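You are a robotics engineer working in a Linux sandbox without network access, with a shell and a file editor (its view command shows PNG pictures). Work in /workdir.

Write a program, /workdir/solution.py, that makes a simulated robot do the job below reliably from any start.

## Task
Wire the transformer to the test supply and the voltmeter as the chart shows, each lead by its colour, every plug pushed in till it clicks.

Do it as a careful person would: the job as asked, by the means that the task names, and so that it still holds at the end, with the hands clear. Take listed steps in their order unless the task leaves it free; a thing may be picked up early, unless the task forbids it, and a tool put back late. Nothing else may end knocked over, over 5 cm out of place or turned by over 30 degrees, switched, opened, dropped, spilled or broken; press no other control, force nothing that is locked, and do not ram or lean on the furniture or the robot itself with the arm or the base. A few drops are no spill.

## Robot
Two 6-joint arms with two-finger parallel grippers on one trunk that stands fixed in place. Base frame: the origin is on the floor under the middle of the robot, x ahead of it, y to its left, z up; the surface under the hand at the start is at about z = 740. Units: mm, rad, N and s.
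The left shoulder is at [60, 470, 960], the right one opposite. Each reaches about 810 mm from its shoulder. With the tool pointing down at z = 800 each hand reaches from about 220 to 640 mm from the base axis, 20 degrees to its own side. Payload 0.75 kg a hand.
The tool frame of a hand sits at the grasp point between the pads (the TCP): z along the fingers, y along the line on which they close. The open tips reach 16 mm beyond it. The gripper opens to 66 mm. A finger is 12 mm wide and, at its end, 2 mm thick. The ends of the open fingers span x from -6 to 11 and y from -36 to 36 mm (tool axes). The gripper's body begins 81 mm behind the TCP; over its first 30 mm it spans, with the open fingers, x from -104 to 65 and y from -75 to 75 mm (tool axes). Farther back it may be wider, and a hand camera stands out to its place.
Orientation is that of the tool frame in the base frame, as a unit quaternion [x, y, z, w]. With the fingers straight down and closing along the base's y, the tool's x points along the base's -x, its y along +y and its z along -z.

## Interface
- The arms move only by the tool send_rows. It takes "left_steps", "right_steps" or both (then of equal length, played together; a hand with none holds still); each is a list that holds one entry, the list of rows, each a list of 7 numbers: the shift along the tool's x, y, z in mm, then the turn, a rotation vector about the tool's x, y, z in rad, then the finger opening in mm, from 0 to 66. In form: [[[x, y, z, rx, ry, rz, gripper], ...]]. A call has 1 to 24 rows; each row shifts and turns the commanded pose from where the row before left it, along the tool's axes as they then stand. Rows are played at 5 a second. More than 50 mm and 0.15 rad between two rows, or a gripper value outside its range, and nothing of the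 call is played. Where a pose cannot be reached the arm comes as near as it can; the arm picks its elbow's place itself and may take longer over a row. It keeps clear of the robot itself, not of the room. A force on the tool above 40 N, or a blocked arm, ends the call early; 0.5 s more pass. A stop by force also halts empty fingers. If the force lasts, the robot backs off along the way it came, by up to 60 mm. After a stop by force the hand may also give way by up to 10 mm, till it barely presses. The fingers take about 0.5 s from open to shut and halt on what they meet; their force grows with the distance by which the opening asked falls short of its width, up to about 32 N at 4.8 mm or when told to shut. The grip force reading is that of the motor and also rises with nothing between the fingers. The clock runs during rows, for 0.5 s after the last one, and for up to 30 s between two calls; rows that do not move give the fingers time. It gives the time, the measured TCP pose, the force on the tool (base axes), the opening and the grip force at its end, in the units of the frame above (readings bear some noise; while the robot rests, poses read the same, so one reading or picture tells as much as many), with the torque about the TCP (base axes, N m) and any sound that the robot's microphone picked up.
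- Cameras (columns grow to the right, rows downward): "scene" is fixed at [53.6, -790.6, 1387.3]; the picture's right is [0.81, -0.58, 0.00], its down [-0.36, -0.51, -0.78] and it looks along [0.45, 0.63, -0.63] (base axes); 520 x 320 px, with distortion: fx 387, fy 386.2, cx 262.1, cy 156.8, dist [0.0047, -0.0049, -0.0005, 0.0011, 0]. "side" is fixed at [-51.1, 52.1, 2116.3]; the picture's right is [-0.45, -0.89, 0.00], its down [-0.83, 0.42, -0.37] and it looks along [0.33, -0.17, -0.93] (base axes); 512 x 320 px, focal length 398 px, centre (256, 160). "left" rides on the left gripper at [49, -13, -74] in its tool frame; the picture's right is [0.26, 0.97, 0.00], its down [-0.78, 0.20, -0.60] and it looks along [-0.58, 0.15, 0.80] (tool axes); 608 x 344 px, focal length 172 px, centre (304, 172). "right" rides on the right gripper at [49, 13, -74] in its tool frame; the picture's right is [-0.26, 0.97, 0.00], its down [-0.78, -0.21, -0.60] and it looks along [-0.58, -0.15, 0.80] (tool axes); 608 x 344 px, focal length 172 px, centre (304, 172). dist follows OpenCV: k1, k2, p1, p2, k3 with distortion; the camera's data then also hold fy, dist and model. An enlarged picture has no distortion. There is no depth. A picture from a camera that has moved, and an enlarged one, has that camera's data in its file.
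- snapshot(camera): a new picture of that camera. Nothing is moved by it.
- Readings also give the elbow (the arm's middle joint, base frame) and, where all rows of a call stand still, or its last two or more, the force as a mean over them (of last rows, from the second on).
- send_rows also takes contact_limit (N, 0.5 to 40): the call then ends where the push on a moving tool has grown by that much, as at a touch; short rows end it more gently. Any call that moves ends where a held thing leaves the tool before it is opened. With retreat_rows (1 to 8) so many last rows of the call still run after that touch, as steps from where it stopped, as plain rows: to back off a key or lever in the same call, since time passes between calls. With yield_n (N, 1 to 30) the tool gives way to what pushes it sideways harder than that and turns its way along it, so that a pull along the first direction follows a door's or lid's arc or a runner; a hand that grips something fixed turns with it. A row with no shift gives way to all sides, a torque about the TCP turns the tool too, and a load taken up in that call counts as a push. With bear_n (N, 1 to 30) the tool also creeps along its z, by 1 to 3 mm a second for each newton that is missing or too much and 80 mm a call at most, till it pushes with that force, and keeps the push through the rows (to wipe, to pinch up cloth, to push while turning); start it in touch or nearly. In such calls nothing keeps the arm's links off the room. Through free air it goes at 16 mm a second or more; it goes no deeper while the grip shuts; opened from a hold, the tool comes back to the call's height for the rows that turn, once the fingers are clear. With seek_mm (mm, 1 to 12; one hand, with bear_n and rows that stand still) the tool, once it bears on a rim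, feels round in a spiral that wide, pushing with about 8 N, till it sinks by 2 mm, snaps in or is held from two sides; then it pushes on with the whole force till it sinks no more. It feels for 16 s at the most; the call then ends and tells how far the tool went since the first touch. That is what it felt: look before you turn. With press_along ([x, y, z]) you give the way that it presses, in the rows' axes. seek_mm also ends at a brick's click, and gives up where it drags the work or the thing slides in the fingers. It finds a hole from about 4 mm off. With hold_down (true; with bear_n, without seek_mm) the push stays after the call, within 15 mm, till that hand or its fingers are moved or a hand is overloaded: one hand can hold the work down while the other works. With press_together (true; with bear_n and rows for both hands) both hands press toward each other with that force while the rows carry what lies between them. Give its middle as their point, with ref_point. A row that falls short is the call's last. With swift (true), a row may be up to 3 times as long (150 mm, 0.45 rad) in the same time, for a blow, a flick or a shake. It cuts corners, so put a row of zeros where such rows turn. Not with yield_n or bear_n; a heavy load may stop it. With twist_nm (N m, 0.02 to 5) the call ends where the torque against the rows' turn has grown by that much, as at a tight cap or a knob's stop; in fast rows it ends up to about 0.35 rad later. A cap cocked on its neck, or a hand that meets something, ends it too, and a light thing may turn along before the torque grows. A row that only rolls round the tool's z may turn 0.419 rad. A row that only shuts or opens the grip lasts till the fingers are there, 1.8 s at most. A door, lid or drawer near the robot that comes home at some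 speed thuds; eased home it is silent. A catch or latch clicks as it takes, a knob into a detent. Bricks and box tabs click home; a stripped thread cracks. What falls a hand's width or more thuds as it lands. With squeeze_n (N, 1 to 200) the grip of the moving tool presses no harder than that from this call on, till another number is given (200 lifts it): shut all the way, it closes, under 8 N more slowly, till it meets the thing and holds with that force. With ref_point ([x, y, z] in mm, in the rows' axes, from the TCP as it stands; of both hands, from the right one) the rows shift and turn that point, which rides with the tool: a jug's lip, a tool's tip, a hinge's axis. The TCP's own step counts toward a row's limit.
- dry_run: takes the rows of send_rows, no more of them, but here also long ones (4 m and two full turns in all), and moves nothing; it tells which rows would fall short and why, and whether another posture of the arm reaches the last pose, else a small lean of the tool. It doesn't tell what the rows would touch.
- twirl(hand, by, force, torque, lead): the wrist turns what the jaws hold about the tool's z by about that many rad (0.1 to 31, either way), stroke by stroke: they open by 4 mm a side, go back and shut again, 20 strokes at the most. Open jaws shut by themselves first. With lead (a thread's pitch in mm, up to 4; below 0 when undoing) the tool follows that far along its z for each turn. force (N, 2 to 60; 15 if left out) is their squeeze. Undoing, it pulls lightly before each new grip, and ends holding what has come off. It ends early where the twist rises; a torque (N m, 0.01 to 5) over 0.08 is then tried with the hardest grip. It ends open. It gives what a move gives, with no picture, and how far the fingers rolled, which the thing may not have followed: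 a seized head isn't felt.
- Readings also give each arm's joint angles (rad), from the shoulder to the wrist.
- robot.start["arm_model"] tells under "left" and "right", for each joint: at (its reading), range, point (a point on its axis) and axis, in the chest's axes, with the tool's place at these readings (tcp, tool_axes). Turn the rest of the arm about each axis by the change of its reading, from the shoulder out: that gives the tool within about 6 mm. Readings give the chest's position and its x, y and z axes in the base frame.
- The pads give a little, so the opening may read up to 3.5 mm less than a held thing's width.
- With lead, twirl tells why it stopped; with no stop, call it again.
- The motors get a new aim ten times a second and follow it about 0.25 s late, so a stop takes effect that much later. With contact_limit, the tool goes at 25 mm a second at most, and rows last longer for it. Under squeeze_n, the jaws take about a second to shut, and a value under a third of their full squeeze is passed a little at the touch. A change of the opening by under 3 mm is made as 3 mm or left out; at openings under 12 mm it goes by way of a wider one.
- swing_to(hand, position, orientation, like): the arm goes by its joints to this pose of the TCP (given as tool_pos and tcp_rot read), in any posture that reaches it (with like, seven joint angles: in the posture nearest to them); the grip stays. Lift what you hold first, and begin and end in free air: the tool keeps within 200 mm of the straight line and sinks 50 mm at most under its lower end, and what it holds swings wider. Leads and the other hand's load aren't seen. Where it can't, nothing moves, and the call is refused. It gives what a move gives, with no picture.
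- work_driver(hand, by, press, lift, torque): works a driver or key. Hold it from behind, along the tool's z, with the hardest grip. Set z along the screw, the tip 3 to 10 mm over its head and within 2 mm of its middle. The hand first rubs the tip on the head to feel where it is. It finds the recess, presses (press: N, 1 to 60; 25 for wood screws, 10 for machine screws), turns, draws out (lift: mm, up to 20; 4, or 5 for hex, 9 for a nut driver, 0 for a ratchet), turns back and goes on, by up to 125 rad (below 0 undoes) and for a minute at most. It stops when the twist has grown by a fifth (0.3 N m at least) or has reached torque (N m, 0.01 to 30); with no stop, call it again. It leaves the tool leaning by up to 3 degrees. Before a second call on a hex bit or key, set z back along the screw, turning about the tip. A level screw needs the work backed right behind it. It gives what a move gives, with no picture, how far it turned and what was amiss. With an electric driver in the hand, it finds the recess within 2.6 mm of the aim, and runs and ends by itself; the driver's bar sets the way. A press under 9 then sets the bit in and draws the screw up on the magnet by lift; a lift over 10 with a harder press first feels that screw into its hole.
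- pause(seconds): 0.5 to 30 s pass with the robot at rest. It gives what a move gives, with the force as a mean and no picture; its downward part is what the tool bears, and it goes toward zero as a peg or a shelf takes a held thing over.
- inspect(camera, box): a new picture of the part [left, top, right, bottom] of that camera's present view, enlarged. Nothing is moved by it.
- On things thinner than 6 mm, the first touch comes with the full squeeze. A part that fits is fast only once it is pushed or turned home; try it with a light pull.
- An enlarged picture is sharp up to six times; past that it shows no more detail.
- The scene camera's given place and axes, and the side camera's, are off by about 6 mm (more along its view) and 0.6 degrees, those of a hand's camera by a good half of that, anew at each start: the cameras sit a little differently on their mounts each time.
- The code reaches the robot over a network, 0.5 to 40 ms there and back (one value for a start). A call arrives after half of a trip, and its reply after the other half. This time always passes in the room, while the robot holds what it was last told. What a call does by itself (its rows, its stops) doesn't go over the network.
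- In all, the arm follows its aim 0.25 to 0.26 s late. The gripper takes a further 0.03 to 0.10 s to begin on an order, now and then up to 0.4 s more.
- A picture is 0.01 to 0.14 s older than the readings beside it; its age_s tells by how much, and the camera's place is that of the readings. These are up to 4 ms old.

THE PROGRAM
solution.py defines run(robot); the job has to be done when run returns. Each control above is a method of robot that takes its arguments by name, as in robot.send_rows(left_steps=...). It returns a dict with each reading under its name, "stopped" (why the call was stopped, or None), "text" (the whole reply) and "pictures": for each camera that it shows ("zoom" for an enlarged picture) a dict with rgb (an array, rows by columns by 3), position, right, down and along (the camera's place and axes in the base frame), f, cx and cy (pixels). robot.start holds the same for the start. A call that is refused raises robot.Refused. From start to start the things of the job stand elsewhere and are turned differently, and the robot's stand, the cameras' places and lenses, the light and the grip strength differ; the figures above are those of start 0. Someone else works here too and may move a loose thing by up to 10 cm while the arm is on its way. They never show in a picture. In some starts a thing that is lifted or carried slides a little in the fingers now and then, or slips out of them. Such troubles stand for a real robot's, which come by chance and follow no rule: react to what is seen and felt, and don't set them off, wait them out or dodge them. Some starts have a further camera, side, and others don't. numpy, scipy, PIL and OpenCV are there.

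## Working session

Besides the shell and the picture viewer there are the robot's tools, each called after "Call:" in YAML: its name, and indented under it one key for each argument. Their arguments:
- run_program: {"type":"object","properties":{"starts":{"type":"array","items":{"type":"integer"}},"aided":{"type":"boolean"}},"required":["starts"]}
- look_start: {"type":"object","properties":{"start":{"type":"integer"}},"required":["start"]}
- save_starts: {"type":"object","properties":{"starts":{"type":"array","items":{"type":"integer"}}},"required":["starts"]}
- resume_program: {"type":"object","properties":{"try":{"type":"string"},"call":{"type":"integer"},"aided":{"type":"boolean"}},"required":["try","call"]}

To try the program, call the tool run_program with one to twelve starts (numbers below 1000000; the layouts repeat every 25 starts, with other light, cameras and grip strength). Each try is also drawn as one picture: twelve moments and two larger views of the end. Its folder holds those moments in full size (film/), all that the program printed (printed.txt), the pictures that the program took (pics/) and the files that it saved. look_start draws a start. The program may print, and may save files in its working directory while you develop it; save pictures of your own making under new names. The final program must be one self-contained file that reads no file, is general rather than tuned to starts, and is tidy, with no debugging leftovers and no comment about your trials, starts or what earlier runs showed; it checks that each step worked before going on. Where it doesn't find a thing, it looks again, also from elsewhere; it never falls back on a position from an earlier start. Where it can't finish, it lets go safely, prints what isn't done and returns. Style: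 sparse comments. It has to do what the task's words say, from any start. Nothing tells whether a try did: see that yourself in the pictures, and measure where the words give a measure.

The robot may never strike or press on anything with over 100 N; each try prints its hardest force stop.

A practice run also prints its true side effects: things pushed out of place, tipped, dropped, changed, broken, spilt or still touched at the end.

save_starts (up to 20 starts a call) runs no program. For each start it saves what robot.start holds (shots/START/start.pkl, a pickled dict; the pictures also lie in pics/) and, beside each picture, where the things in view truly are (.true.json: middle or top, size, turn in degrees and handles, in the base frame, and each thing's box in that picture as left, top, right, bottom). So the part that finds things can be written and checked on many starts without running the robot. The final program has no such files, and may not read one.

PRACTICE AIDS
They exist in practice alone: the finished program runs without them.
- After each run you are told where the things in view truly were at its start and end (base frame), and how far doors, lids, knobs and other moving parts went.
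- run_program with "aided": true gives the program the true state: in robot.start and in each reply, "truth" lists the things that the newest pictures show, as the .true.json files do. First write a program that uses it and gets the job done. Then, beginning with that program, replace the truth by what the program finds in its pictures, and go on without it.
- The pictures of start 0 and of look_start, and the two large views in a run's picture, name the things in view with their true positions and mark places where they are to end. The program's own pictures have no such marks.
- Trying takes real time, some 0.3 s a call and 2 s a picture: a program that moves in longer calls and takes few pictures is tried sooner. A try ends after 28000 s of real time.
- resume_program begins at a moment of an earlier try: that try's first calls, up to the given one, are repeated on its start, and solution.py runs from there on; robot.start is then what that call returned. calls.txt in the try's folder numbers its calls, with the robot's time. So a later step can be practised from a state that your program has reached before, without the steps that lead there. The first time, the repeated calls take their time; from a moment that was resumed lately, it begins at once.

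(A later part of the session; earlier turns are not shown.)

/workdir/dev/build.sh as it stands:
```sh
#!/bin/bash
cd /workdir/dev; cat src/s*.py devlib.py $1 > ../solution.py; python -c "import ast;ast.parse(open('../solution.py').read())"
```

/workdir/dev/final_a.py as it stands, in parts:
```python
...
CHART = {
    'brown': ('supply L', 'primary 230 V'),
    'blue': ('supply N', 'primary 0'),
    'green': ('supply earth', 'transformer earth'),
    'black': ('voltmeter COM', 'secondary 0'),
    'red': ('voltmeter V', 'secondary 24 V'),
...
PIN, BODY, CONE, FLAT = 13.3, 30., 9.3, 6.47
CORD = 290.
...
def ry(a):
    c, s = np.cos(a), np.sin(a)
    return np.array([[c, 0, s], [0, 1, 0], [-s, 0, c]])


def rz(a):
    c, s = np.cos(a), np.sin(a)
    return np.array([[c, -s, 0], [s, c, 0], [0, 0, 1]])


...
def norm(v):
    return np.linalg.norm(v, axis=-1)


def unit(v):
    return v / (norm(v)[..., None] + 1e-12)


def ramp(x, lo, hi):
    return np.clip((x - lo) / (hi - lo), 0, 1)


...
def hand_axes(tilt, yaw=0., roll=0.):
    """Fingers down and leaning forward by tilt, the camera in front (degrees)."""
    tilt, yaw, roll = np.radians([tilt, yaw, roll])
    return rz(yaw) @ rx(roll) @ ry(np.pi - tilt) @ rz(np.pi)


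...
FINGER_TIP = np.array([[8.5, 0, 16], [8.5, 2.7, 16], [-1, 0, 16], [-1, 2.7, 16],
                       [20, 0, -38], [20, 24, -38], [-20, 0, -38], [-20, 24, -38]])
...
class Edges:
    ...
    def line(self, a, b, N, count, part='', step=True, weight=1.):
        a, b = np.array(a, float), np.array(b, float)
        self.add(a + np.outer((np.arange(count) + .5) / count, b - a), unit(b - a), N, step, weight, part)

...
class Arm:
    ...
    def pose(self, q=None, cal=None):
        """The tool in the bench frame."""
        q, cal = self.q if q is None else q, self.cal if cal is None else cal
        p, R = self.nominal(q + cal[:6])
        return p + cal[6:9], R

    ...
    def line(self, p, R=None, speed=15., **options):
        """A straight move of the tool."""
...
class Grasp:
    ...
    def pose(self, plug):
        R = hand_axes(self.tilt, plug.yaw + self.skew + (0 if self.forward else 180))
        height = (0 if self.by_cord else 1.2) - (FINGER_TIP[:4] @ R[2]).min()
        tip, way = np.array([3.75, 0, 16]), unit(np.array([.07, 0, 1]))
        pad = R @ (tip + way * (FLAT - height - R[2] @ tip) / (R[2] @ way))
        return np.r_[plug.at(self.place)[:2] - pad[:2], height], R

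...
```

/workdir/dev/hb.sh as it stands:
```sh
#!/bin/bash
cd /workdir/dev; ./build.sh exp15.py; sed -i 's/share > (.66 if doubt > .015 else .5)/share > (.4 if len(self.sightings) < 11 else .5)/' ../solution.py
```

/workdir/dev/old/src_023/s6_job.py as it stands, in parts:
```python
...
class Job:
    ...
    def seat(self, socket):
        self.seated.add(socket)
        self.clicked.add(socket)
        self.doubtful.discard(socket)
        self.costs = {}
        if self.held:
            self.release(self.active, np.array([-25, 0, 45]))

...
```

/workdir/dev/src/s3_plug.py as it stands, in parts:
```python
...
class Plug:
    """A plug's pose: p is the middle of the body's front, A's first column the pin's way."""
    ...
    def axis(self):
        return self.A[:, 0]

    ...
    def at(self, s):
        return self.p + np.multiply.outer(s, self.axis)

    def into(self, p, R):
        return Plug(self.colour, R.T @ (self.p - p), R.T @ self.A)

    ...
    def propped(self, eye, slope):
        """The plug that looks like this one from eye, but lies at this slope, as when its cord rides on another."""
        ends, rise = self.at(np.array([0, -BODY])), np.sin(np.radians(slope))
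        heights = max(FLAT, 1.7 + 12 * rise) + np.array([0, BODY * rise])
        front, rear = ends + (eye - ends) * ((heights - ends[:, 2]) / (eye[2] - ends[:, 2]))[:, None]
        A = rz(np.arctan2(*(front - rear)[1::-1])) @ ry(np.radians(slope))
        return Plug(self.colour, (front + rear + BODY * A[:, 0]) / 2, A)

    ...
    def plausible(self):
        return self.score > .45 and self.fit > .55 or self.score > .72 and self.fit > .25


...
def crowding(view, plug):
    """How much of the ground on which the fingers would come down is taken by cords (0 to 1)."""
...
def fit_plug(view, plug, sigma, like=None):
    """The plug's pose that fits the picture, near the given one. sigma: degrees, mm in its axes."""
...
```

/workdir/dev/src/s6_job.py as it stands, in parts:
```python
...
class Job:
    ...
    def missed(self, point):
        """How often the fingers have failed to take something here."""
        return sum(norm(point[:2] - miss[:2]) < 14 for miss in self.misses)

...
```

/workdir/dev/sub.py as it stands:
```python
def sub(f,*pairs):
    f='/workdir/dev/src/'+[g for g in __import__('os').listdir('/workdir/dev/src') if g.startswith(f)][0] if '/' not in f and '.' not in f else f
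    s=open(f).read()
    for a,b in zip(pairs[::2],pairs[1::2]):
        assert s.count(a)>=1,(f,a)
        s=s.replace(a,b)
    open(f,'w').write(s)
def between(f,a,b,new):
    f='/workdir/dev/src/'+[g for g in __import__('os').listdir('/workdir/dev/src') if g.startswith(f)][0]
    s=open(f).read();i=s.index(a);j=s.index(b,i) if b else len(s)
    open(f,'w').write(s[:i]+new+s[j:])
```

```bash
cd /workdir/dev; python - <<'E'
from sub import sub
sub('s3','''    @property
    def slope(self):
        """Degrees by which the pin points down."""
        return -np.degrees(np.arcsin(self.axis[2]))

''','','self.score = self.fit = self.crowd = 0.','self.score = self.fit = self.crowd = self.slope = 0.',
'''def socket_empty(view, seat):''','''def fit_propped(view, flat):
    """The plug with its rear raised, as when its cord rides on another, if that fits as well as the flat one."""
    plug = fit_plug(view, flat.propped(view.t, 20), [4, 5, 5, 2, 2, 1.5])
    plug.slope = -np.degrees(np.arcsin(plug.axis[2]))
    return plug if plug.slope > 14 and plug.fit > flat.fit - .08 and plug.plausible() else flat


def socket_empty(view, seat):''',
'''"""The plug that looks like this one from eye, but lies at this slope, as when its cord rides on another."""''',
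'''"""The plug that looks like this one from eye, but lies with its pin down by so many degrees."""''')
sub('s5','''        R = hand_axes(self.tilt, plug.yaw + self.skew + (0 if self.forward else 180))
        height = (0 if self.by_cord else 1.2) - (FINGER_TIP[:4] @ R[2]).min()
        tip, way = np.array([3.75, 0, 16]), unit(np.array([.07, 0, 1]))
        pad = R @ (tip + way * (FLAT - height - R[2] @ tip) / (R[2] @ way))
''','''        tilt, yaw = (self.tilt - plug.slope, 0) if self.forward else (self.tilt + plug.slope, 180)
        R = hand_axes(tilt, plug.yaw + self.skew + yaw)
        rise = max(0, plug.at(self.place)[2] - FLAT) if plug.slope else 0
        height = (0 if self.by_cord else 1.2 + .6 * rise) - (FINGER_TIP[:4] @ R[2]).min()
        tip, way = np.array([3.75, 0, 16]), unit(np.array([.07, 0, 1]))
        pad = R @ (tip + way * (FLAT + rise - height - R[2] @ tip) / (R[2] @ way))
''')
sub('s6','''        plug = fit_plug(view, guess, sigma)
        if plug.fit + plug.score < 1.5:''','''        plug = fit_plug(view, guess.propped(view.t, 0) if guess.slope else guess, sigma)
        if plug.fit + plug.score < 1.5:''',
'''        plug.crowd = crowding(view, plug)
''','''        if plug.score > .8 and self.missed(middle, 55):
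            plug = fit_propped(view, plug)
        plug.crowd = crowding(view, plug)
''',
'''    def missed(self, point):
        """How often the fingers have failed to take something here."""
        return sum(norm(point[:2] - miss[:2]) < 14 for miss in self.misses)''',
'''    def missed(self, point, within=14):
        """How often the fingers have failed to take something here."""
        return sum(norm(point[:2] - miss[:2]) < within for miss in self.misses)''',
"c%.1f' % (plug.score, plug.fit, plug.crowd)","c%.1f s%.0f' % (plug.score, plug.fit, plug.crowd, plug.slope)",
'''            arm.line(p + height * R[:, 2] / R[2, 2], R, 10)
''','''            height += (k < 4) * plug.slope / 4
            arm.line(p + height * R[:, 2] / R[2, 2], R, 10)
''',
'''        self.held = Plug(plug.colour, np.r_[now.p[:2], FLAT], rz(np.radians(now.yaw))).into(*arm.pose())
''','''        A = rz(np.radians(now.yaw)) @ ry(np.radians(plug.slope))
        self.held = Plug(plug.colour, np.r_[now.p[:2], plug.p[2] if plug.slope else FLAT], A).into(*arm.pose())
''',
'''        for socket in self.seated.intersection(CHART[spot.colour]):
            if norm(spot.at(place) - self.bench.seat(socket).at(-40)) > CORD + place + 15:
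                return None
''','''        stretch = max((norm(spot.at(place) - self.bench.seat(socket).at(-40)) / (CORD + place + 40)
                       for socket in self.seated.intersection(CHART[spot.colour])), default=0)
        if stretch > .91:
            return None
''','''return way[1] + .5 * k, way[0], (p, R)''','''return way[1] + .5 * k + 5 * grasp.by_cord * ramp(stretch, .65, .9), way[0], (p, R)''',
'''1.5 + (-place - 50) / 50 + 4 * ramp(free, 20, 10)
''','''1.5 + (-place - 50) / 50 + 4 * ramp(free, 20, 10)
            price += 4 * (thing is not plug and plug.slope > 0)
''','TRIES = 12','TRIES = 16')
E
grep -n "TRIES" src/s6_job.py; ./hb.sh
```

```text
9:TRIES = 16
403:        colours = [c for c in colours if self.tries[c] < TRIES / 2] or colours
794:        if not hard and self.tries[colour] < TRIES / 2:
862:            while colours := [c for c in CHART if self.open_sockets(c) and self.tries[c] < TRIES]:
```

Call:
resume_program:
  try: "041_start33311"
  call: 701
  aided: true

```text
start 33311: the program ran to its end; ended at 943 s after 158 calls; force stops 0; side effects: none; picture: runs/045_start33311/film.png
truly, at the start (base frame, mm): brown lead middle [304.0, -19.0, 744.0]; brown plug middle [390.0, 63.0, 746.0], turned -64.0 degrees; brown plug middle [408.0, -7.0, 747.0], turned -62.0 degrees; blue lead middle [365.0, 197.0, 743.0]; blue plug middle [477.0, 185.0, 746.0], turned -115.0 degrees; blue plug middle [446.0, 120.0, 746.0], turned -115.0 degrees; green lead middle [329.0, -111.0, 744.0]; green plug middle [437.0, -81.0, 746.0], turned -94.0 degrees; green plug middle [434.0, -152.0, 746.0], turned -92.0 degrees; black lead middle [291.0, -446.0, 743.0]; black plug middle [372.0, -369.0, 746.0], turned -65.0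 degrees; black plug middle [402.0, -434.0, 746.0], turned -65.0 degrees; red lead middle [338.0, -219.0, 743.0]; red plug middle [449.0, -202.0, 746.0], turned -100.0 degrees; red plug middle [437.0, -273.0, 746.0], turned -100.0 degrees; rewound transformer middle [587.0, -100.0, 792.0], turned -90.0 degrees
truly, at the end (base frame, mm): brown lead middle [424.0, 36.0, 761.0]; brown plug middle [507.0, 153.0, 788.0], turned -90.0 degrees; brown plug middle [507.0, -80.0, 788.0], turned -91.0 degrees; blue lead middle [410.0, 25.0, 766.0]; blue plug middle [507.0, 115.0, 788.0], turned -90.0 degrees; blue plug middle [507.0, -43.0, 788.0], turned -92.0 degrees; green lead middle [405.0, 35.0, 762.0]; green plug middle [506.0, 77.0, 788.0], turned -90.0 degrees; green plug middle [507.0, -8.0, 788.0], turned -90.0 degrees; black lead middle [421.0, -210.0, 777.0]; black plug middle [507.0, -285.0, 788.0], turned -91.0 degrees; black plug middle [507.0, -126.0, 788.0], turned -89.0 degrees; red lead middle [405.0, -258.0, 765.0]; red plug middle [507.0, -198.0, 788.0], turned -90.0 degrees; red plug middle [506.0, -325.0, 788.0], turned -90.0 degrees; rewound transformer middle [587.0, -100.0, 792.0], turned -90.0 degrees
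```

```bash
cd /workdir; grep -v '^$' runs/045*/printed.txt | cut -c1-200
```

```text
right 10 [-0.3  -0.14  0.12  1.54  0.8  -2.33] [-516.61  102.37 -739.16] [0.07 0.2  0.12] [ 4.68 -3.77 -5.7 ]
left 12 [-0.92 -0.04 -0.24  1.83 -0.23 -1.49] [-520.12  101.96 -742.21] [-0.06  0.24 -0.  ] [ 1.15  0.91 -0.84]
  see blue [-64.  311.6   6.7] 43 0.52 0.18 c0.0 s0 E[ 4.9  8.  -5.3] y-20 p-0/25 53
  see blue [-33.8 251.8   7. ] 1 0.11 0.34 c0.0 s0 E[-22.   33.3 -41. ] y1 p0/0 55
  see blue [-66.  303.1   3.1] 63 1.00 0.62 c0.0 s0 E[ 2.9 -0.6 -8.9] y-0 p-3/25 60
  see blue [-68.8 301.7   8.4] 59 0.99 0.64 c0.0 s0 E[ 0.  -1.9 -3.6] y-4 p-2/25 66
blue [-69. 302.   8.] 59 c0.0 -> primary 0 ('left', 30, -16) t 804.8 67
  see blue [-70.5 301.7   8.9] 57 0.93 0.55 c0.0 s0 E[-1.6 -1.9 -3.1] y-6 p-3/25 69
  down 0.0 [-0.3  0.5 -0.7] [ 0.  -1.9  6.2]
setback: the fingers shut to 0.0 mm, not on the blue lead
  at 80 
  see blue [-46.3 286.4   4.3] 53 0.99 0.63 c0.0 s0 E[ 2.6 -2.3 -8.7] y-4 p-3/27 87
blue [-46. 286.   4.] 53 c0.0 -> primary 0 None t 826.4 88
 relocate 11.1 left 25 35 False -18 [-49.25 282.39   4.58] 53 -> [-100.    320.      6.47] 97
  see blue [-48.3 284.5  11.7] 45 0.98 0.71 c0.0 s17 E[ 0.6 -4.1 -1.2] y-12 p-17/27 101
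  down 0.0 [ 0.6 -0.2  0.5] [-11.8   5.6   7.5]
  see blue [-101.2  323.3   10.8] 53 0.88 0.93 c0.0 s20 E[-0.4 -0.4  0.8] y-0 p-20/19 126
blue [-101.  323.   11.] 53 c0.0 -> primary 0 ('left', 35, 0) t 886.9 127
  see blue [-102.4  322.3   10.5] 53 0.95 0.74 c0.0 s17 E[-1.5 -1.4  0.6] y0 p-17/19 129
  down 0.0 [-0.2  0.1 -0.5] [ 1.  -1.5  5. ]
  held [33.6  0.2 29.2] ax 35.0 -0.1 0.80 0.84 E[-1.4 -1.5  0.9] y0 p-17/18 141
  held [33.9  0.  28.9] ax 32.4 -0.5 0.82 0.89 E[-1.5 -0.2 -0.8] y2 p3/1 145
  sight right True 101 101 [-0.3 -1.2  0.2]
  held [32.4 -0.  28.5] ax 36.0 -0.4 0.52 0.95 E[-1.6 -0.8  0.7] y-2 p-3/3 150
  sight left True 165 166 [-0.3 -0.1  0.4]
  held [33.   0.2 28.9] ax 36.0 -0.2 0.74 0.93 E[-1.7 -0.1  1.2] y-2 p-3/3 152
  sight right True 121 123 [-0.2 -0.7  0.3]
  held [32.7  0.2 28.7] ax 36.3 -0.2 0.50 0.89 E[-2.3 -0.5  0.4] y0 p-0/0 157
  near [-3.7  1.  -0.6] [0.2 0.1]
  near [-3.   0.3 -0.7] [ 0.1 -0.3]
  push True [-11.4  -8.2  -3. ] 208 0:-2.0,0.1,0.2,17 0:-0.6,-0.6,0.6,11 0:0.1,0.3,0.1,19 1:0.3,0.1,0.2,20 2:1.2,-0.1,0.6,20 2:1.5,-0.2,0.7,19 4:2.8,-0.8,0.9,5 4:3.6,-0.8,0.5,27 4:3.7,-1.0,0.4,29 6:5.
[]
```

```bash
cd /workdir/dev; ./build.sh; cat t.sh
```

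```text
#!/bin/bash
# t.sh run...: only what is unusual
for r in "$@"; do echo "== $r"; python - $r <<'Q'
import sys,re
prev='';ns=[];Fs=[];ds=[]
for l in open(f'/workdir/runs/{sys.argv[1]}/printed.txt'):
    l=l.rstrip()
    if not l or re.match(r'(left|right) \d',l): continue
    m=re.match(r'  push (\w+) \[.*?\] (\d+) (.*?) ?(E.*)?$',l)
    if m:
        t=m[3].split();F=[float(x.split(',')[-1]) for x in t];ns.append(len(t));Fs.append(int(max(F+[0])));d=float(t[-1].split(':')[1].split(',')[0]) if t else 0;ds.append(d)
        if m[1]=='True' and len(t)<36 and 11<d<15: continue
        l=f'  push {m[1]} @{m[2]} n{len(t)} last {t[-1] if t else ""} maxF {max(F+[0]):.0f} {m[4] or ""}'
    elif re.match(r'  (see|near|held|down)',l) or re.match(r'  sight \w+ True',l) or re.match(r'  transformer \d',l): continue
    elif l.startswith('  stand'):
        m=re.search(r'\[ *(\S+)',l)
        if m and 'None' not in l and abs(float(m[1]))<2.2: continue
    elif re.match(r'(brown|blue|green|red|black) ',l): prev=l;continue
    if prev: print(re.sub(r' +',' ',prev).replace("'",'')[:150]);prev=''
    l=re.sub(r' \(the readings.*','',l);l=re.sub(r' +',' ',l).replace("'",'')
    print(l[:170])
print(' n',*ns,'F',*Fs)
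Q
done
```

Call:
run_program:
  starts: [44411,44436,44461,44486,44419,44444,44420,44445,44423,44404,44409,44405]

```text
start 44411: the program ran to its end; ended at 724 s after 684 calls; force stops 0; side effects: none; picture: runs/046_start44411/film.png
truly, at the start (base frame, mm): brown lead middle [304.0, -19.0, 744.0]; brown plug middle [390.0, 63.0, 746.0], turned -64.0 degrees; brown plug middle [408.0, -7.0, 747.0], turned -62.0 degrees; blue lead middle [365.0, 197.0, 743.0]; blue plug middle [477.0, 185.0, 746.0], turned -115.0 degrees; blue plug middle [446.0, 120.0, 746.0], turned -115.0 degrees; green lead middle [329.0, -111.0, 744.0]; green plug middle [437.0, -81.0, 746.0], turned -94.0 degrees; green plug middle [434.0, -152.0, 746.0], turned -92.0 degrees; black lead middle [291.0, -446.0, 743.0]; black plug middle [372.0, -369.0, 746.0], turned -65.0 degrees; black plug middle [402.0, -434.0, 746.0], turned -65.0 degrees; red lead middle [338.0, -219.0, 743.0]; red plug middle [449.0, -202.0, 746.0], turned -100.0 degrees; red plug middle [437.0, -273.0, 746.0], turned -100.0 degrees; rewound transformer middle [587.0, -100.0, 792.0], turned -90.0 degrees
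truly, at the end (base frame, mm): brown lead middle [424.0, 37.0, 763.0]; brown plug middle [506.0, 153.0, 788.0], turned -90.0 degrees; brown plug middle [506.0, -80.0, 788.0], turned -91.0 degrees; blue lead middle [425.0, 43.0, 771.0]; blue plug middle [507.0, -44.0, 788.0], turned -91.0 degrees; blue plug middle [506.0, 115.0, 788.0], turned -89.0 degrees; green lead middle [405.0, 24.0, 764.0]; green plug middle [506.0, 77.0, 788.0], turned -90.0 degrees; green plug middle [507.0, -8.0, 788.0], turned -90.0 degrees; black lead middle [418.0, -208.0, 783.0]; black plug middle [506.0, -285.0, 788.0], turned -91.0 degrees; black plug middle [506.0, -126.0, 789.0], turned -90.0 degrees; red lead middle [406.0, -260.0, 765.0]; red plug middle [507.0, -198.0, 788.0], turned -90.0 degrees; red plug middle [506.0, -325.0, 788.0], turned -90.0 degrees

start 44436: the program ran to its end; ended at 772 s after 741 calls; force stops 0; side effects: none; picture: runs/046_start44436/film.png
truly, at the start (base frame, mm): brown lead middle [304.0, -19.0, 744.0]; brown plug middle [390.0, 63.0, 746.0], turned -64.0 degrees; brown plug middle [408.0, -7.0, 747.0], turned -62.0 degrees; blue lead middle [365.0, 197.0, 743.0]; blue plug middle [477.0, 185.0, 746.0], turned -115.0 degrees; blue plug middle [446.0, 120.0, 746.0], turned -115.0 degrees; green lead middle [329.0, -111.0, 744.0]; green plug middle [437.0, -81.0, 746.0], turned -94.0 degrees; green plug middle [434.0, -152.0, 746.0], turned -92.0 degrees; black lead middle [291.0, -446.0, 743.0]; black plug middle [372.0, -369.0, 746.0], turned -65.0 degrees; black plug middle [402.0, -434.0, 746.0], turned -65.0 degrees; red lead middle [338.0, -219.0, 743.0]; red plug middle [449.0, -202.0, 746.0], turned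 -100.0 degrees; red plug middle [437.0, -273.0, 746.0], turned -100.0 degrees; rewound transformer middle [587.0, -100.0, 792.0], turned -90.0 degrees
truly, at the end (base frame, mm): brown lead middle [427.0, 39.0, 761.0]; brown plug middle [507.0, 153.0, 788.0], turned -90.0 degrees; brown plug middle [507.0, -80.0, 788.0], turned -91.0 degrees; blue lead middle [424.0, 45.0, 771.0]; blue plug middle [507.0, -44.0, 788.0], turned -91.0 degrees; blue plug middle [506.0, 115.0, 788.0], turned -89.0 degrees; green lead middle [405.0, 26.0, 764.0]; green plug middle [506.0, 77.0, 788.0], turned -90.0 degrees; green plug middle [507.0, -8.0, 788.0], turned -90.0 degrees; black lead middle [419.0, -210.0, 780.0]; black plug middle [506.0, -285.0, 788.0], turned -91.0 degrees; black plug middle [507.0, -127.0, 788.0], turned -88.0 degrees; red lead middle [406.0, -260.0, 765.0]; red plug middle [507.0, -198.0, 788.0], turned -90.0 degrees; red plug middle [506.0, -325.0, 788.0], turned -90.0 degrees

start 44461: the program ran to its end; ended at 748 s after 701 calls; force stops 0; side effects: none; picture: runs/046_start44461/film.png
truly, at the start (base frame, mm): brown lead middle [304.0, -19.0, 744.0]; brown plug middle [390.0, 63.0, 746.0], turned -64.0 degrees; brown plug middle [408.0, -7.0, 747.0], turned -62.0 degrees; blue lead middle [365.0, 197.0, 743.0]; blue plug middle [477.0, 185.0, 746.0], turned -115.0 degrees; blue plug middle [446.0, 120.0, 746.0], turned -115.0 degrees; green lead middle [329.0, -111.0, 744.0]; green plug middle [437.0, -81.0, 746.0], turned -94.0 degrees; green plug middle [434.0, -152.0, 746.0], turned -92.0 degrees; black lead middle [291.0, -446.0, 743.0]; black plug middle [372.0, -369.0, 746.0], turned -65.0 degrees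; black plug middle [402.0, -434.0, 746.0], turned -65.0 degrees; red lead middle [338.0, -219.0, 743.0]; red plug middle [449.0, -202.0, 746.0], turned -100.0 degrees; red plug middle [437.0, -273.0, 746.0], turned -100.0 degrees; rewound transformer middle [587.0, -100.0, 792.0], turned -90.0 degrees
truly, at the end (base frame, mm): brown lead middle [426.0, 38.0, 762.0]; brown plug middle [506.0, 153.0, 788.0], turned -90.0 degrees; brown plug middle [507.0, -80.0, 788.0], turned -91.0 degrees; blue lead middle [425.0, 44.0, 770.0]; blue plug middle [507.0, -44.0, 788.0], turned -91.0 degrees; blue plug middle [507.0, 115.0, 788.0], turned -89.0 degrees; green lead middle [405.0, 25.0, 763.0]; green plug middle [507.0, 77.0, 788.0], turned -90.0 degrees; green plug middle [507.0, -8.0, 788.0], turned -90.0 degrees; black lead middle [419.0, -206.0, 782.0]; black plug middle [506.0, -285.0, 788.0], turned -91.0 degrees; black plug middle [506.0, -126.0, 789.0], turned -90.0 degrees; red lead middle [425.0, -262.0, 767.0]; red plug middle [506.0, -198.0, 788.0], turned -90.0 degrees; red plug middle [506.0, -325.0, 788.0], turned -90.0 degrees

start 44486: the program ran to its end; ended at 821 s after 751 calls; force stops 1, the hardest at 40 N; side effects: none; picture: runs/046_start44486/film.png
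truly, at the start (base frame, mm): brown lead middle [304.0, -19.0, 744.0]; brown plug middle [390.0, 63.0, 746.0], turned -64.0 degrees; brown plug middle [408.0, -7.0, 747.0], turned -62.0 degrees; blue lead middle [365.0, 197.0, 743.0]; blue plug middle [477.0, 185.0, 746.0], turned -115.0 degrees; blue plug middle [446.0, 120.0, 746.0], turned -115.0 degrees; green lead middle [329.0, -111.0, 744.0]; green plug middle [437.0, -81.0, 746.0], turned -94.0 degrees; green plug middle [434.0, -152.0, 746.0], turned -92.0 degrees; black lead middle [291.0, -446.0, 743.0]; black plug middle [372.0, -369.0, 746.0], turned -65.0 degrees; black plug middle [402.0, -434.0, 746.0], turned -65.0 degrees; red lead middle [338.0, -219.0, 743.0]; red plug middle [449.0, -202.0, 746.0], turned -100.0 degrees; red plug middle [437.0, -273.0, 746.0], turned -100.0 degrees; rewound transformer middle [587.0, -100.0, 792.0], turned -90.0 degrees
truly, at the end (base frame, mm): brown lead middle [426.0, 38.0, 761.0]; brown plug middle [507.0, 153.0, 788.0], turned -90.0 degrees; brown plug middle [507.0, -80.0, 788.0], turned -91.0 degrees; blue lead middle [425.0, 44.0, 771.0]; blue plug middle [507.0, -44.0, 788.0], turned -91.0 degrees; blue plug middle [507.0, 115.0, 788.0], turned -89.0 degrees; green lead middle [405.0, 26.0, 764.0]; green plug middle [507.0, 77.0, 788.0], turned -90.0 degrees; green plug middle [506.0, -8.0, 788.0], turned -90.0 degrees; black lead middle [419.0, -209.0, 781.0]; black plug middle [507.0, -285.0, 788.0], turned -91.0 degrees; black plug middle [507.0, -126.0, 788.0], turned -89.0 degrees; red lead middle [406.0, -260.0, 765.0]; red plug middle [506.0, -198.0, 788.0], turned -90.0 degrees; red plug middle [507.0, -325.0, 788.0], turned -91.0 degrees

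start 44419: the program ran to its end; ended at 655 s after 647 calls; force stops 0; side effects: none; picture: runs/046_start44419/film.png
truly, at the start (base frame, mm): brown lead middle [292.0, 80.0, 743.0]; brown plug middle [392.0, 131.0, 746.0], turned -82.0 degrees; brown plug middle [402.0, 60.0, 746.0], turned -82.0 degrees; blue lead middle [352.0, 212.0, 743.0]; blue plug middle [452.0, 263.0, 746.0], turned -82.0 degrees; blue plug middle [462.0, 191.0, 746.0], turned -82.0 degrees; green lead middle [353.0, -125.0, 743.0]; green plug middle [431.0, -44.0, 746.0], turned -63.0 degrees; green plug middle [463.0, -108.0, 746.0], turned -63.0 degrees; black lead middle [428.0, -408.0, 743.0]; black plug middle [532.0, -365.0, 746.0], turned -87.0 degrees; black plug middle [536.0, -437.0, 746.0], turned -87.0 degrees; red lead middle [262.0, -131.0, 744.0]; red plug middle [355.0, -60.0, 746.0], turned -70.0 degrees; red plug middle [374.0, -148.0, 747.0], turned -80.0 degrees; rewound transformer middle [587.0, -50.0, 792.0], turned -90.0 degrees
truly, at the end (base frame, mm): brown lead middle [424.0, 90.0, 764.0]; brown plug middle [506.0, 203.0, 788.0], turned -90.0 degrees; brown plug middle [507.0, -30.0, 788.0], turned -91.0 degrees; blue lead middle [428.0, 83.0, 768.0]; blue plug middle [507.0, 6.0, 788.0], turned -91.0 degrees; blue plug middle [506.0, 165.0, 788.0], turned -89.0 degrees; green lead middle [418.0, 95.0, 769.0]; green plug middle [507.0, 42.0, 788.0], turned -90.0 degrees; green plug middle [507.0, 127.0, 788.0], turned -89.0 degrees; black lead middle [419.0, -155.0, 777.0]; black plug middle [507.0, -235.0, 788.0], turned -90.0 degrees; black plug middle [506.0, -76.0, 788.0], turned -89.0 degrees; red lead middle [421.0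, -214.0, 770.0]; red plug middle [507.0, -275.0, 788.0], turned -91.0 degrees; red plug middle [506.0, -148.0, 788.0], turned -89.0 degrees

start 44444: the program ran to its end; ended at 654 s after 649 calls; force stops 0; side effects: none; picture: runs/046_start44444/film.png
truly, at the start (base frame, mm): brown lead middle [292.0, 80.0, 743.0]; brown plug middle [392.0, 131.0, 746.0], turned -82.0 degrees; brown plug middle [402.0, 60.0, 746.0], turned -82.0 degrees; blue lead middle [352.0, 212.0, 743.0]; blue plug middle [452.0, 263.0, 746.0], turned -82.0 degrees; blue plug middle [462.0, 191.0, 746.0], turned -82.0 degrees; green lead middle [353.0, -125.0, 743.0]; green plug middle [431.0, -44.0, 746.0], turned -63.0 degrees; green plug middle [463.0, -108.0, 746.0], turned -63.0 degrees; black lead middle [428.0, -408.0, 743.0]; black plug middle [532.0, -365.0, 746.0], turned -87.0 degrees; black plug middle [536.0, -437.0, 746.0], turned -87.0 degrees; red lead middle [262.0, -131.0, 744.0]; red plug middle [355.0, -60.0, 746.0], turned -70.0 degrees; red plug middle [374.0, -148.0, 747.0], turned -80.0 degrees; rewound transformer middle [587.0, -50.0, 792.0], turned -90.0 degrees
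truly, at the end (base frame, mm): brown lead middle [421.0, 84.0, 767.0]; brown plug middle [506.0, 203.0, 788.0], turned -90.0 degrees; brown plug middle [507.0, -30.0, 788.0], turned -91.0 degrees; blue lead middle [428.0, 87.0, 769.0]; blue plug middle [506.0, 6.0, 788.0], turned -91.0 degrees; blue plug middle [506.0, 165.0, 788.0], turned -89.0 degrees; green lead middle [416.0, 96.0, 771.0]; green plug middle [506.0, 42.0, 788.0], turned -90.0 degrees; green plug middle [506.0, 127.0, 789.0], turned -90.0 degrees; black lead middle [418.0, -154.0, 777.0]; black plug middle [506.0, -235.0, 788.0], turned -90.0 degrees; black plug middle [506.0, -76.0, 788.0], turned -90.0 degrees; red lead middle [421.0, -213.0, 770.0]; red plug middle [507.0, -275.0, 788.0], turned -91.0 degrees; red plug middle [507.0, -148.0, 788.0], turned -89.0 degrees

start 44420: the program ran to its end; ended at 753 s after 786 calls; force stops 0; side effects: none; picture: runs/046_start44420/film.png
truly, at the start (base frame, mm): brown lead middle [334.0, 13.0, 743.0]; brown plug middle [440.0, 51.0, 746.0], turned -89.0 degrees; brown plug middle [441.0, -21.0, 746.0], turned -89.0 degrees; blue lead middle [315.0, 113.0, 743.0]; blue plug middle [407.0, 177.0, 746.0], turned -74.0 degrees; blue plug middle [427.0, 108.0, 746.0], turned -74.0 degrees; green lead middle [348.0, -91.0, 743.0]; green plug middle [460.0, -92.0, 746.0], turned -110.0 degrees; green plug middle [436.0, -160.0, 746.0], turned -110.0 degrees; black lead middle [259.0, -326.0, 744.0]; black plug middle [376.0, -311.0, 747.0], turned -100.0 degrees; black plug middle [348.0, -392.0, 746.0], turned -108.0 degrees; red lead middle [356.0, -288.0, 743.0]; red plug middle [468.0, -275.0, 746.0], turned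 -102.0 degrees; red plug middle [452.0, -346.0, 746.0], turned -100.0 degrees; rewound transformer middle [587.0, -100.0, 792.0], turned -90.0 degrees
truly, at the end (base frame, mm): brown lead middle [424.0, 41.0, 767.0]; brown plug middle [507.0, 153.0, 788.0], turned -90.0 degrees; brown plug middle [510.0, -85.0, 788.0], turned -89.0 degrees; blue lead middle [432.0, 27.0, 768.0]; blue plug middle [509.0, -49.0, 788.0], turned -89.0 degrees; blue plug middle [507.0, 115.0, 788.0], turned -89.0 degrees; green lead middle [418.0, 45.0, 771.0]; green plug middle [507.0, -12.0, 788.0], turned -89.0 degrees; green plug middle [507.0, 77.0, 788.0], turned -89.0 degrees; black lead middle [421.0, -213.0, 781.0]; black plug middle [507.0, -285.0, 788.0], turned -91.0 degrees; black plug middle [511.0, -131.0, 788.0], turned -87.0 degrees; red lead middle [408.0, -262.0, 764.0]; red plug middle [513.0, -203.0, 788.0], turned -88.0 degrees; red plug middle [506.0, -325.0, 788.0], turned -90.0 degrees

start 44445: the program ran to its end; ended at 634 s after 640 calls; force stops 0; side effects: none; picture: runs/046_start44445/film.png
truly, at the start (base frame, mm): brown lead middle [334.0, 13.0, 743.0]; brown plug middle [440.0, 51.0, 746.0], turned -89.0 degrees; brown plug middle [441.0, -21.0, 746.0], turned -89.0 degrees; blue lead middle [315.0, 113.0, 743.0]; blue plug middle [407.0, 177.0, 746.0], turned -74.0 degrees; blue plug middle [427.0, 108.0, 746.0], turned -74.0 degrees; green lead middle [348.0, -91.0, 743.0]; green plug middle [460.0, -92.0, 746.0], turned -110.0 degrees; green plug middle [436.0, -160.0, 746.0], turned -110.0 degrees; black lead middle [259.0, -326.0, 744.0]; black plug middle [376.0, -311.0, 747.0], turned -100.0 degrees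; black plug middle [348.0, -392.0, 746.0], turned -108.0 degrees; red lead middle [356.0, -288.0, 743.0]; red plug middle [468.0, -275.0, 746.0], turned -102.0 degrees; red plug middle [452.0, -346.0, 746.0], turned -100.0 degrees; rewound transformer middle [587.0, -100.0, 792.0], turned -90.0 degrees
truly, at the end (base frame, mm): brown lead middle [423.0, 40.0, 761.0]; brown plug middle [506.0, 153.0, 788.0], turned -89.0 degrees; brown plug middle [507.0, -80.0, 788.0], turned -91.0 degrees; blue lead middle [431.0, 27.0, 768.0]; blue plug middle [507.0, -44.0, 788.0], turned -91.0 degrees; blue plug middle [507.0, 115.0, 788.0], turned -90.0 degrees; green lead middle [418.0, 50.0, 767.0]; green plug middle [506.0, -8.0, 788.0], turned -90.0 degrees; green plug middle [506.0, 76.0, 788.0], turned -88.0 degrees; black lead middle [431.0, -197.0, 769.0]; black plug middle [507.0, -285.0, 788.0], turned -91.0 degrees; black plug middle [506.0, -126.0, 788.0], turned -89.0 degrees; red lead middle [405.0, -260.0, 766.0]; red plug middle [507.0, -198.0, 788.0], turned -90.0 degrees; red plug middle [506.0, -325.0, 788.0], turned -90.0 degrees

start 44423: the program ran to its end; ended at 698 s after 671 calls; force stops 0; side effects: none; picture: runs/046_start44423/film.png
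truly, at the start (base frame, mm): brown lead middle [347.0, 71.0, 743.0]; brown plug middle [445.0, 125.0, 746.0], turned -80.0 degrees; brown plug middle [458.0, 54.0, 746.0], turned -80.0 degrees; blue lead middle [313.0, 176.0, 743.0]; blue plug middle [405.0, 240.0, 746.0], turned -74.0 degrees; blue plug middle [425.0, 170.0, 746.0], turned -74.0 degrees; green lead middle [316.0, -93.0, 743.0]; green plug middle [414.0, -39.0, 746.0], turned -80.0 degrees; green plug middle [427.0, -110.0, 746.0], turned -80.0 degrees; black lead middle [275.0, -373.0, 743.0]; black plug middle [366.0, -308.0, 746.0], turned -74.0 degrees; black plug middle [387.0, -377.0, 746.0], turned -74.0 degrees; red lead middle [323.0, -195.0, 743.0]; red plug middle [435.0, -182.0, 746.0], turned -102.0 degrees; red plug middle [420.0, -253.0, 746.0], turned -102.0 degrees; rewound transformer middle [587.0, -50.0, 792.0], turned -90.0 degrees
truly, at the end (base frame, mm): brown lead middle [420.0, 86.0, 765.0]; brown plug middle [507.0, 203.0, 788.0], turned -89.0 degrees; brown plug middle [506.0, -30.0, 788.0], turned -91.0 degrees; blue lead middle [428.0, 88.0, 770.0]; blue plug middle [507.0, 6.0, 788.0], turned -91.0 degrees; blue plug middle [507.0, 165.0, 788.0], turned -89.0 degrees; green lead middle [414.0, 84.0, 773.0]; green plug middle [507.0, 42.0, 788.0], turned -91.0 degrees; green plug middle [506.0, 127.0, 788.0], turned -89.0 degrees; black lead middle [407.0, -155.0, 768.0]; black plug middle [507.0, -76.0, 788.0], turned -90.0 degrees; black plug middle [506.0, -235.0, 788.0], turned -90.0 degrees; red lead middle [405.0, -211.0, 765.0]; red plug middle [506.0, -148.0, 788.0], turned -90.0 degrees; red plug middle [506.0, -275.0, 788.0], turned -90.0 degrees

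start 44404: the program ran to its end; ended at 836 s after 809 calls; force stops 0; side effects: none; picture: runs/046_start44404/film.png
truly, at the start (base frame, mm): brown lead middle [300.0, 51.0, 743.0]; brown plug middle [391.0, 117.0, 746.0], turned -73.0 degrees; brown plug middle [412.0, 48.0, 746.0], turned -73.0 degrees; blue lead middle [344.0, 150.0, 743.0]; blue plug middle [427.0, 220.0, 746.0], turned -63.0 degrees; blue plug middle [460.0, 156.0, 746.0], turned -63.0 degrees; green lead middle [361.0, -61.0, 743.0]; green plug middle [471.0, -38.0, 746.0], turned -97.0 degrees; green plug middle [462.0, -110.0, 746.0], turned -97.0 degrees; black lead middle [342.0, -371.0, 743.0]; black plug middle [446.0, -329.0, 746.0], turned -87.0 degrees; black plug middle [450.0, -401.0, 746.0], turned -87.0 degrees; red lead middle [263.0, -102.0, 744.0]; red plug middle [372.0, -73.0, 747.0], turned -93.0 degrees; red plug middle [367.0, -144.0, 746.0], turned -93.0 degrees; rewound transformer middle [587.0, -50.0, 792.0], turned -90.0 degrees
truly, at the end (base frame, mm): brown lead middle [420.0, 90.0, 767.0]; brown plug middle [507.0, 203.0, 788.0], turned -89.0 degrees; brown plug middle [507.0, -30.0, 788.0], turned -91.0 degrees; blue lead middle [448.0, 80.0, 780.0]; blue plug middle [506.0, 6.0, 788.0], turned -89.0 degrees; blue plug middle [506.0, 165.0, 788.0], turned 90.0 degrees; green lead middle [405.0, 80.0, 762.0]; green plug middle [507.0, 127.0, 788.0], turned -90.0 degrees; green plug middle [506.0, 42.0, 788.0], turned -90.0 degrees; black lead middle [419.0, -153.0, 778.0]; black plug middle [507.0, -235.0, 788.0], turned -91.0 degrees; black plug middle [507.0, -76.0, 788.0], turned -89.0 degrees; red lead middle [421.0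, -213.0, 770.0]; red plug middle [507.0, -275.0, 788.0], turned -91.0 degrees; red plug middle [507.0, -148.0, 788.0], turned -89.0 degrees

start 44409: the program ran to its end; ended at 689 s after 651 calls; force stops 0; side effects: none; picture: runs/046_start44409/film.png
truly, at the start (base frame, mm): brown lead middle [336.0, 148.0, 744.0]; brown plug middle [446.0, 151.0, 747.0], turned -110.0 degrees; brown plug middle [428.0, 78.0, 746.0], turned -110.0 degrees; blue lead middle [360.0, 227.0, 744.0]; blue plug middle [435.0, 309.0, 746.0], turned -60.0 degrees; blue plug middle [471.0, 246.0, 746.0], turned -60.0 degrees; green lead middle [297.0, -37.0, 743.0]; green plug middle [409.0, -30.0, 746.0], turned -105.0 degrees; green plug middle [390.0, -100.0, 746.0], turned -105.0 degrees; black lead middle [377.0, -406.0, 743.0]; black plug middle [456.0, -326.0, 746.0], turned -64.0 degrees; black plug middle [488.0, -391.0, 746.0], turned -64.0 degrees; red lead middle [356.0, -163.0, 743.0]; red plug middle [459.0, -118.0, 746.0], turned -85.0 degrees; red plug middle [465.0, -190.0, 746.0], turned -85.0 degrees; rewound transformer middle [587.0, -50.0, 792.0], turned -90.0 degrees
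truly, at the end (base frame, mm): brown lead middle [423.0, 79.0, 766.0]; brown plug middle [506.0, 202.0, 788.0], turned -88.0 degrees; brown plug middle [507.0, -30.0, 788.0], turned -91.0 degrees; blue lead middle [437.0, 93.0, 779.0]; blue plug middle [507.0, 165.0, 788.0], turned -90.0 degrees; blue plug middle [507.0, 7.0, 788.0], turned -91.0 degrees; green lead middle [421.0, 80.0, 771.0]; green plug middle [507.0, 42.0, 788.0], turned -90.0 degrees; green plug middle [507.0, 127.0, 788.0], turned -89.0 degrees; black lead middle [419.0, -159.0, 782.0]; black plug middle [506.0, -235.0, 788.0], turned -91.0 degrees; black plug middle [507.0, -76.0, 788.0], turned -90.0 degrees; red lead middle [405.0, -210.0, 764.0]; red plug middle [506.0, -148.0, 788.0], turned -90.0 degrees; red plug middle [506.0, -275.0, 788.0], turned -90.0 degrees

start 44405: the program ran to its end; ended at 694 s after 667 calls; force stops 0; side effects: none; picture: runs/046_start44405/film.png
truly, at the start (base frame, mm): brown lead middle [363.0, 166.0, 743.0]; brown plug middle [472.0, 140.0, 746.0], turned -122.0 degrees; brown plug middle [434.0, 79.0, 746.0], turned -122.0 degrees; blue lead middle [406.0, 337.0, 743.0]; blue plug middle [518.0, 333.0, 746.0], turned -111.0 degrees; blue plug middle [492.0, 266.0, 746.0], turned -111.0 degrees; green lead middle [314.0, -4.0, 743.0]; green plug middle [426.0, -2.0, 746.0], turned -108.0 degrees; green plug middle [404.0, -70.0, 746.0], turned -108.0 degrees; black lead middle [337.0, -394.0, 743.0]; black plug middle [419.0, -317.0, 746.0], turned -66.0 degrees; black plug middle [448.0, -383.0, 746.0], turned -66.0 degrees; red lead middle [339.0, -192.0, 743.0]; red plug middle [433.0, -130.0, 746.0], turned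 -75.0 degrees; red plug middle [451.0, -200.0, 746.0], turned -75.0 degrees; rewound transformer middle [587.0, -50.0, 792.0], turned -90.0 degrees
truly, at the end (base frame, mm): brown lead middle [421.0, 88.0, 763.0]; brown plug middle [507.0, 203.0, 788.0], turned -89.0 degrees; brown plug middle [506.0, -30.0, 788.0], turned -91.0 degrees; blue lead middle [422.0, 87.0, 778.0]; blue plug middle [506.0, 6.0, 788.0], turned -91.0 degrees; blue plug middle [507.0, 165.0, 788.0], turned -89.0 degrees; green lead middle [416.0, 87.0, 767.0]; green plug middle [507.0, 42.0, 788.0], turned -91.0 degrees; green plug middle [506.0, 127.0, 788.0], turned -90.0 degrees; black lead middle [419.0, -159.0, 783.0]; black plug middle [507.0, -235.0, 788.0], turned -91.0 degrees; black plug middle [506.0, -76.0, 788.0], turned -89.0 degrees; red lead middle [406.0, -211.0, 764.0]; red plug middle [506.0, -148.0, 788.0], turned -90.0 degrees; red plug middle [506.0, -275.0, 788.0], turned -90.0 degrees
```

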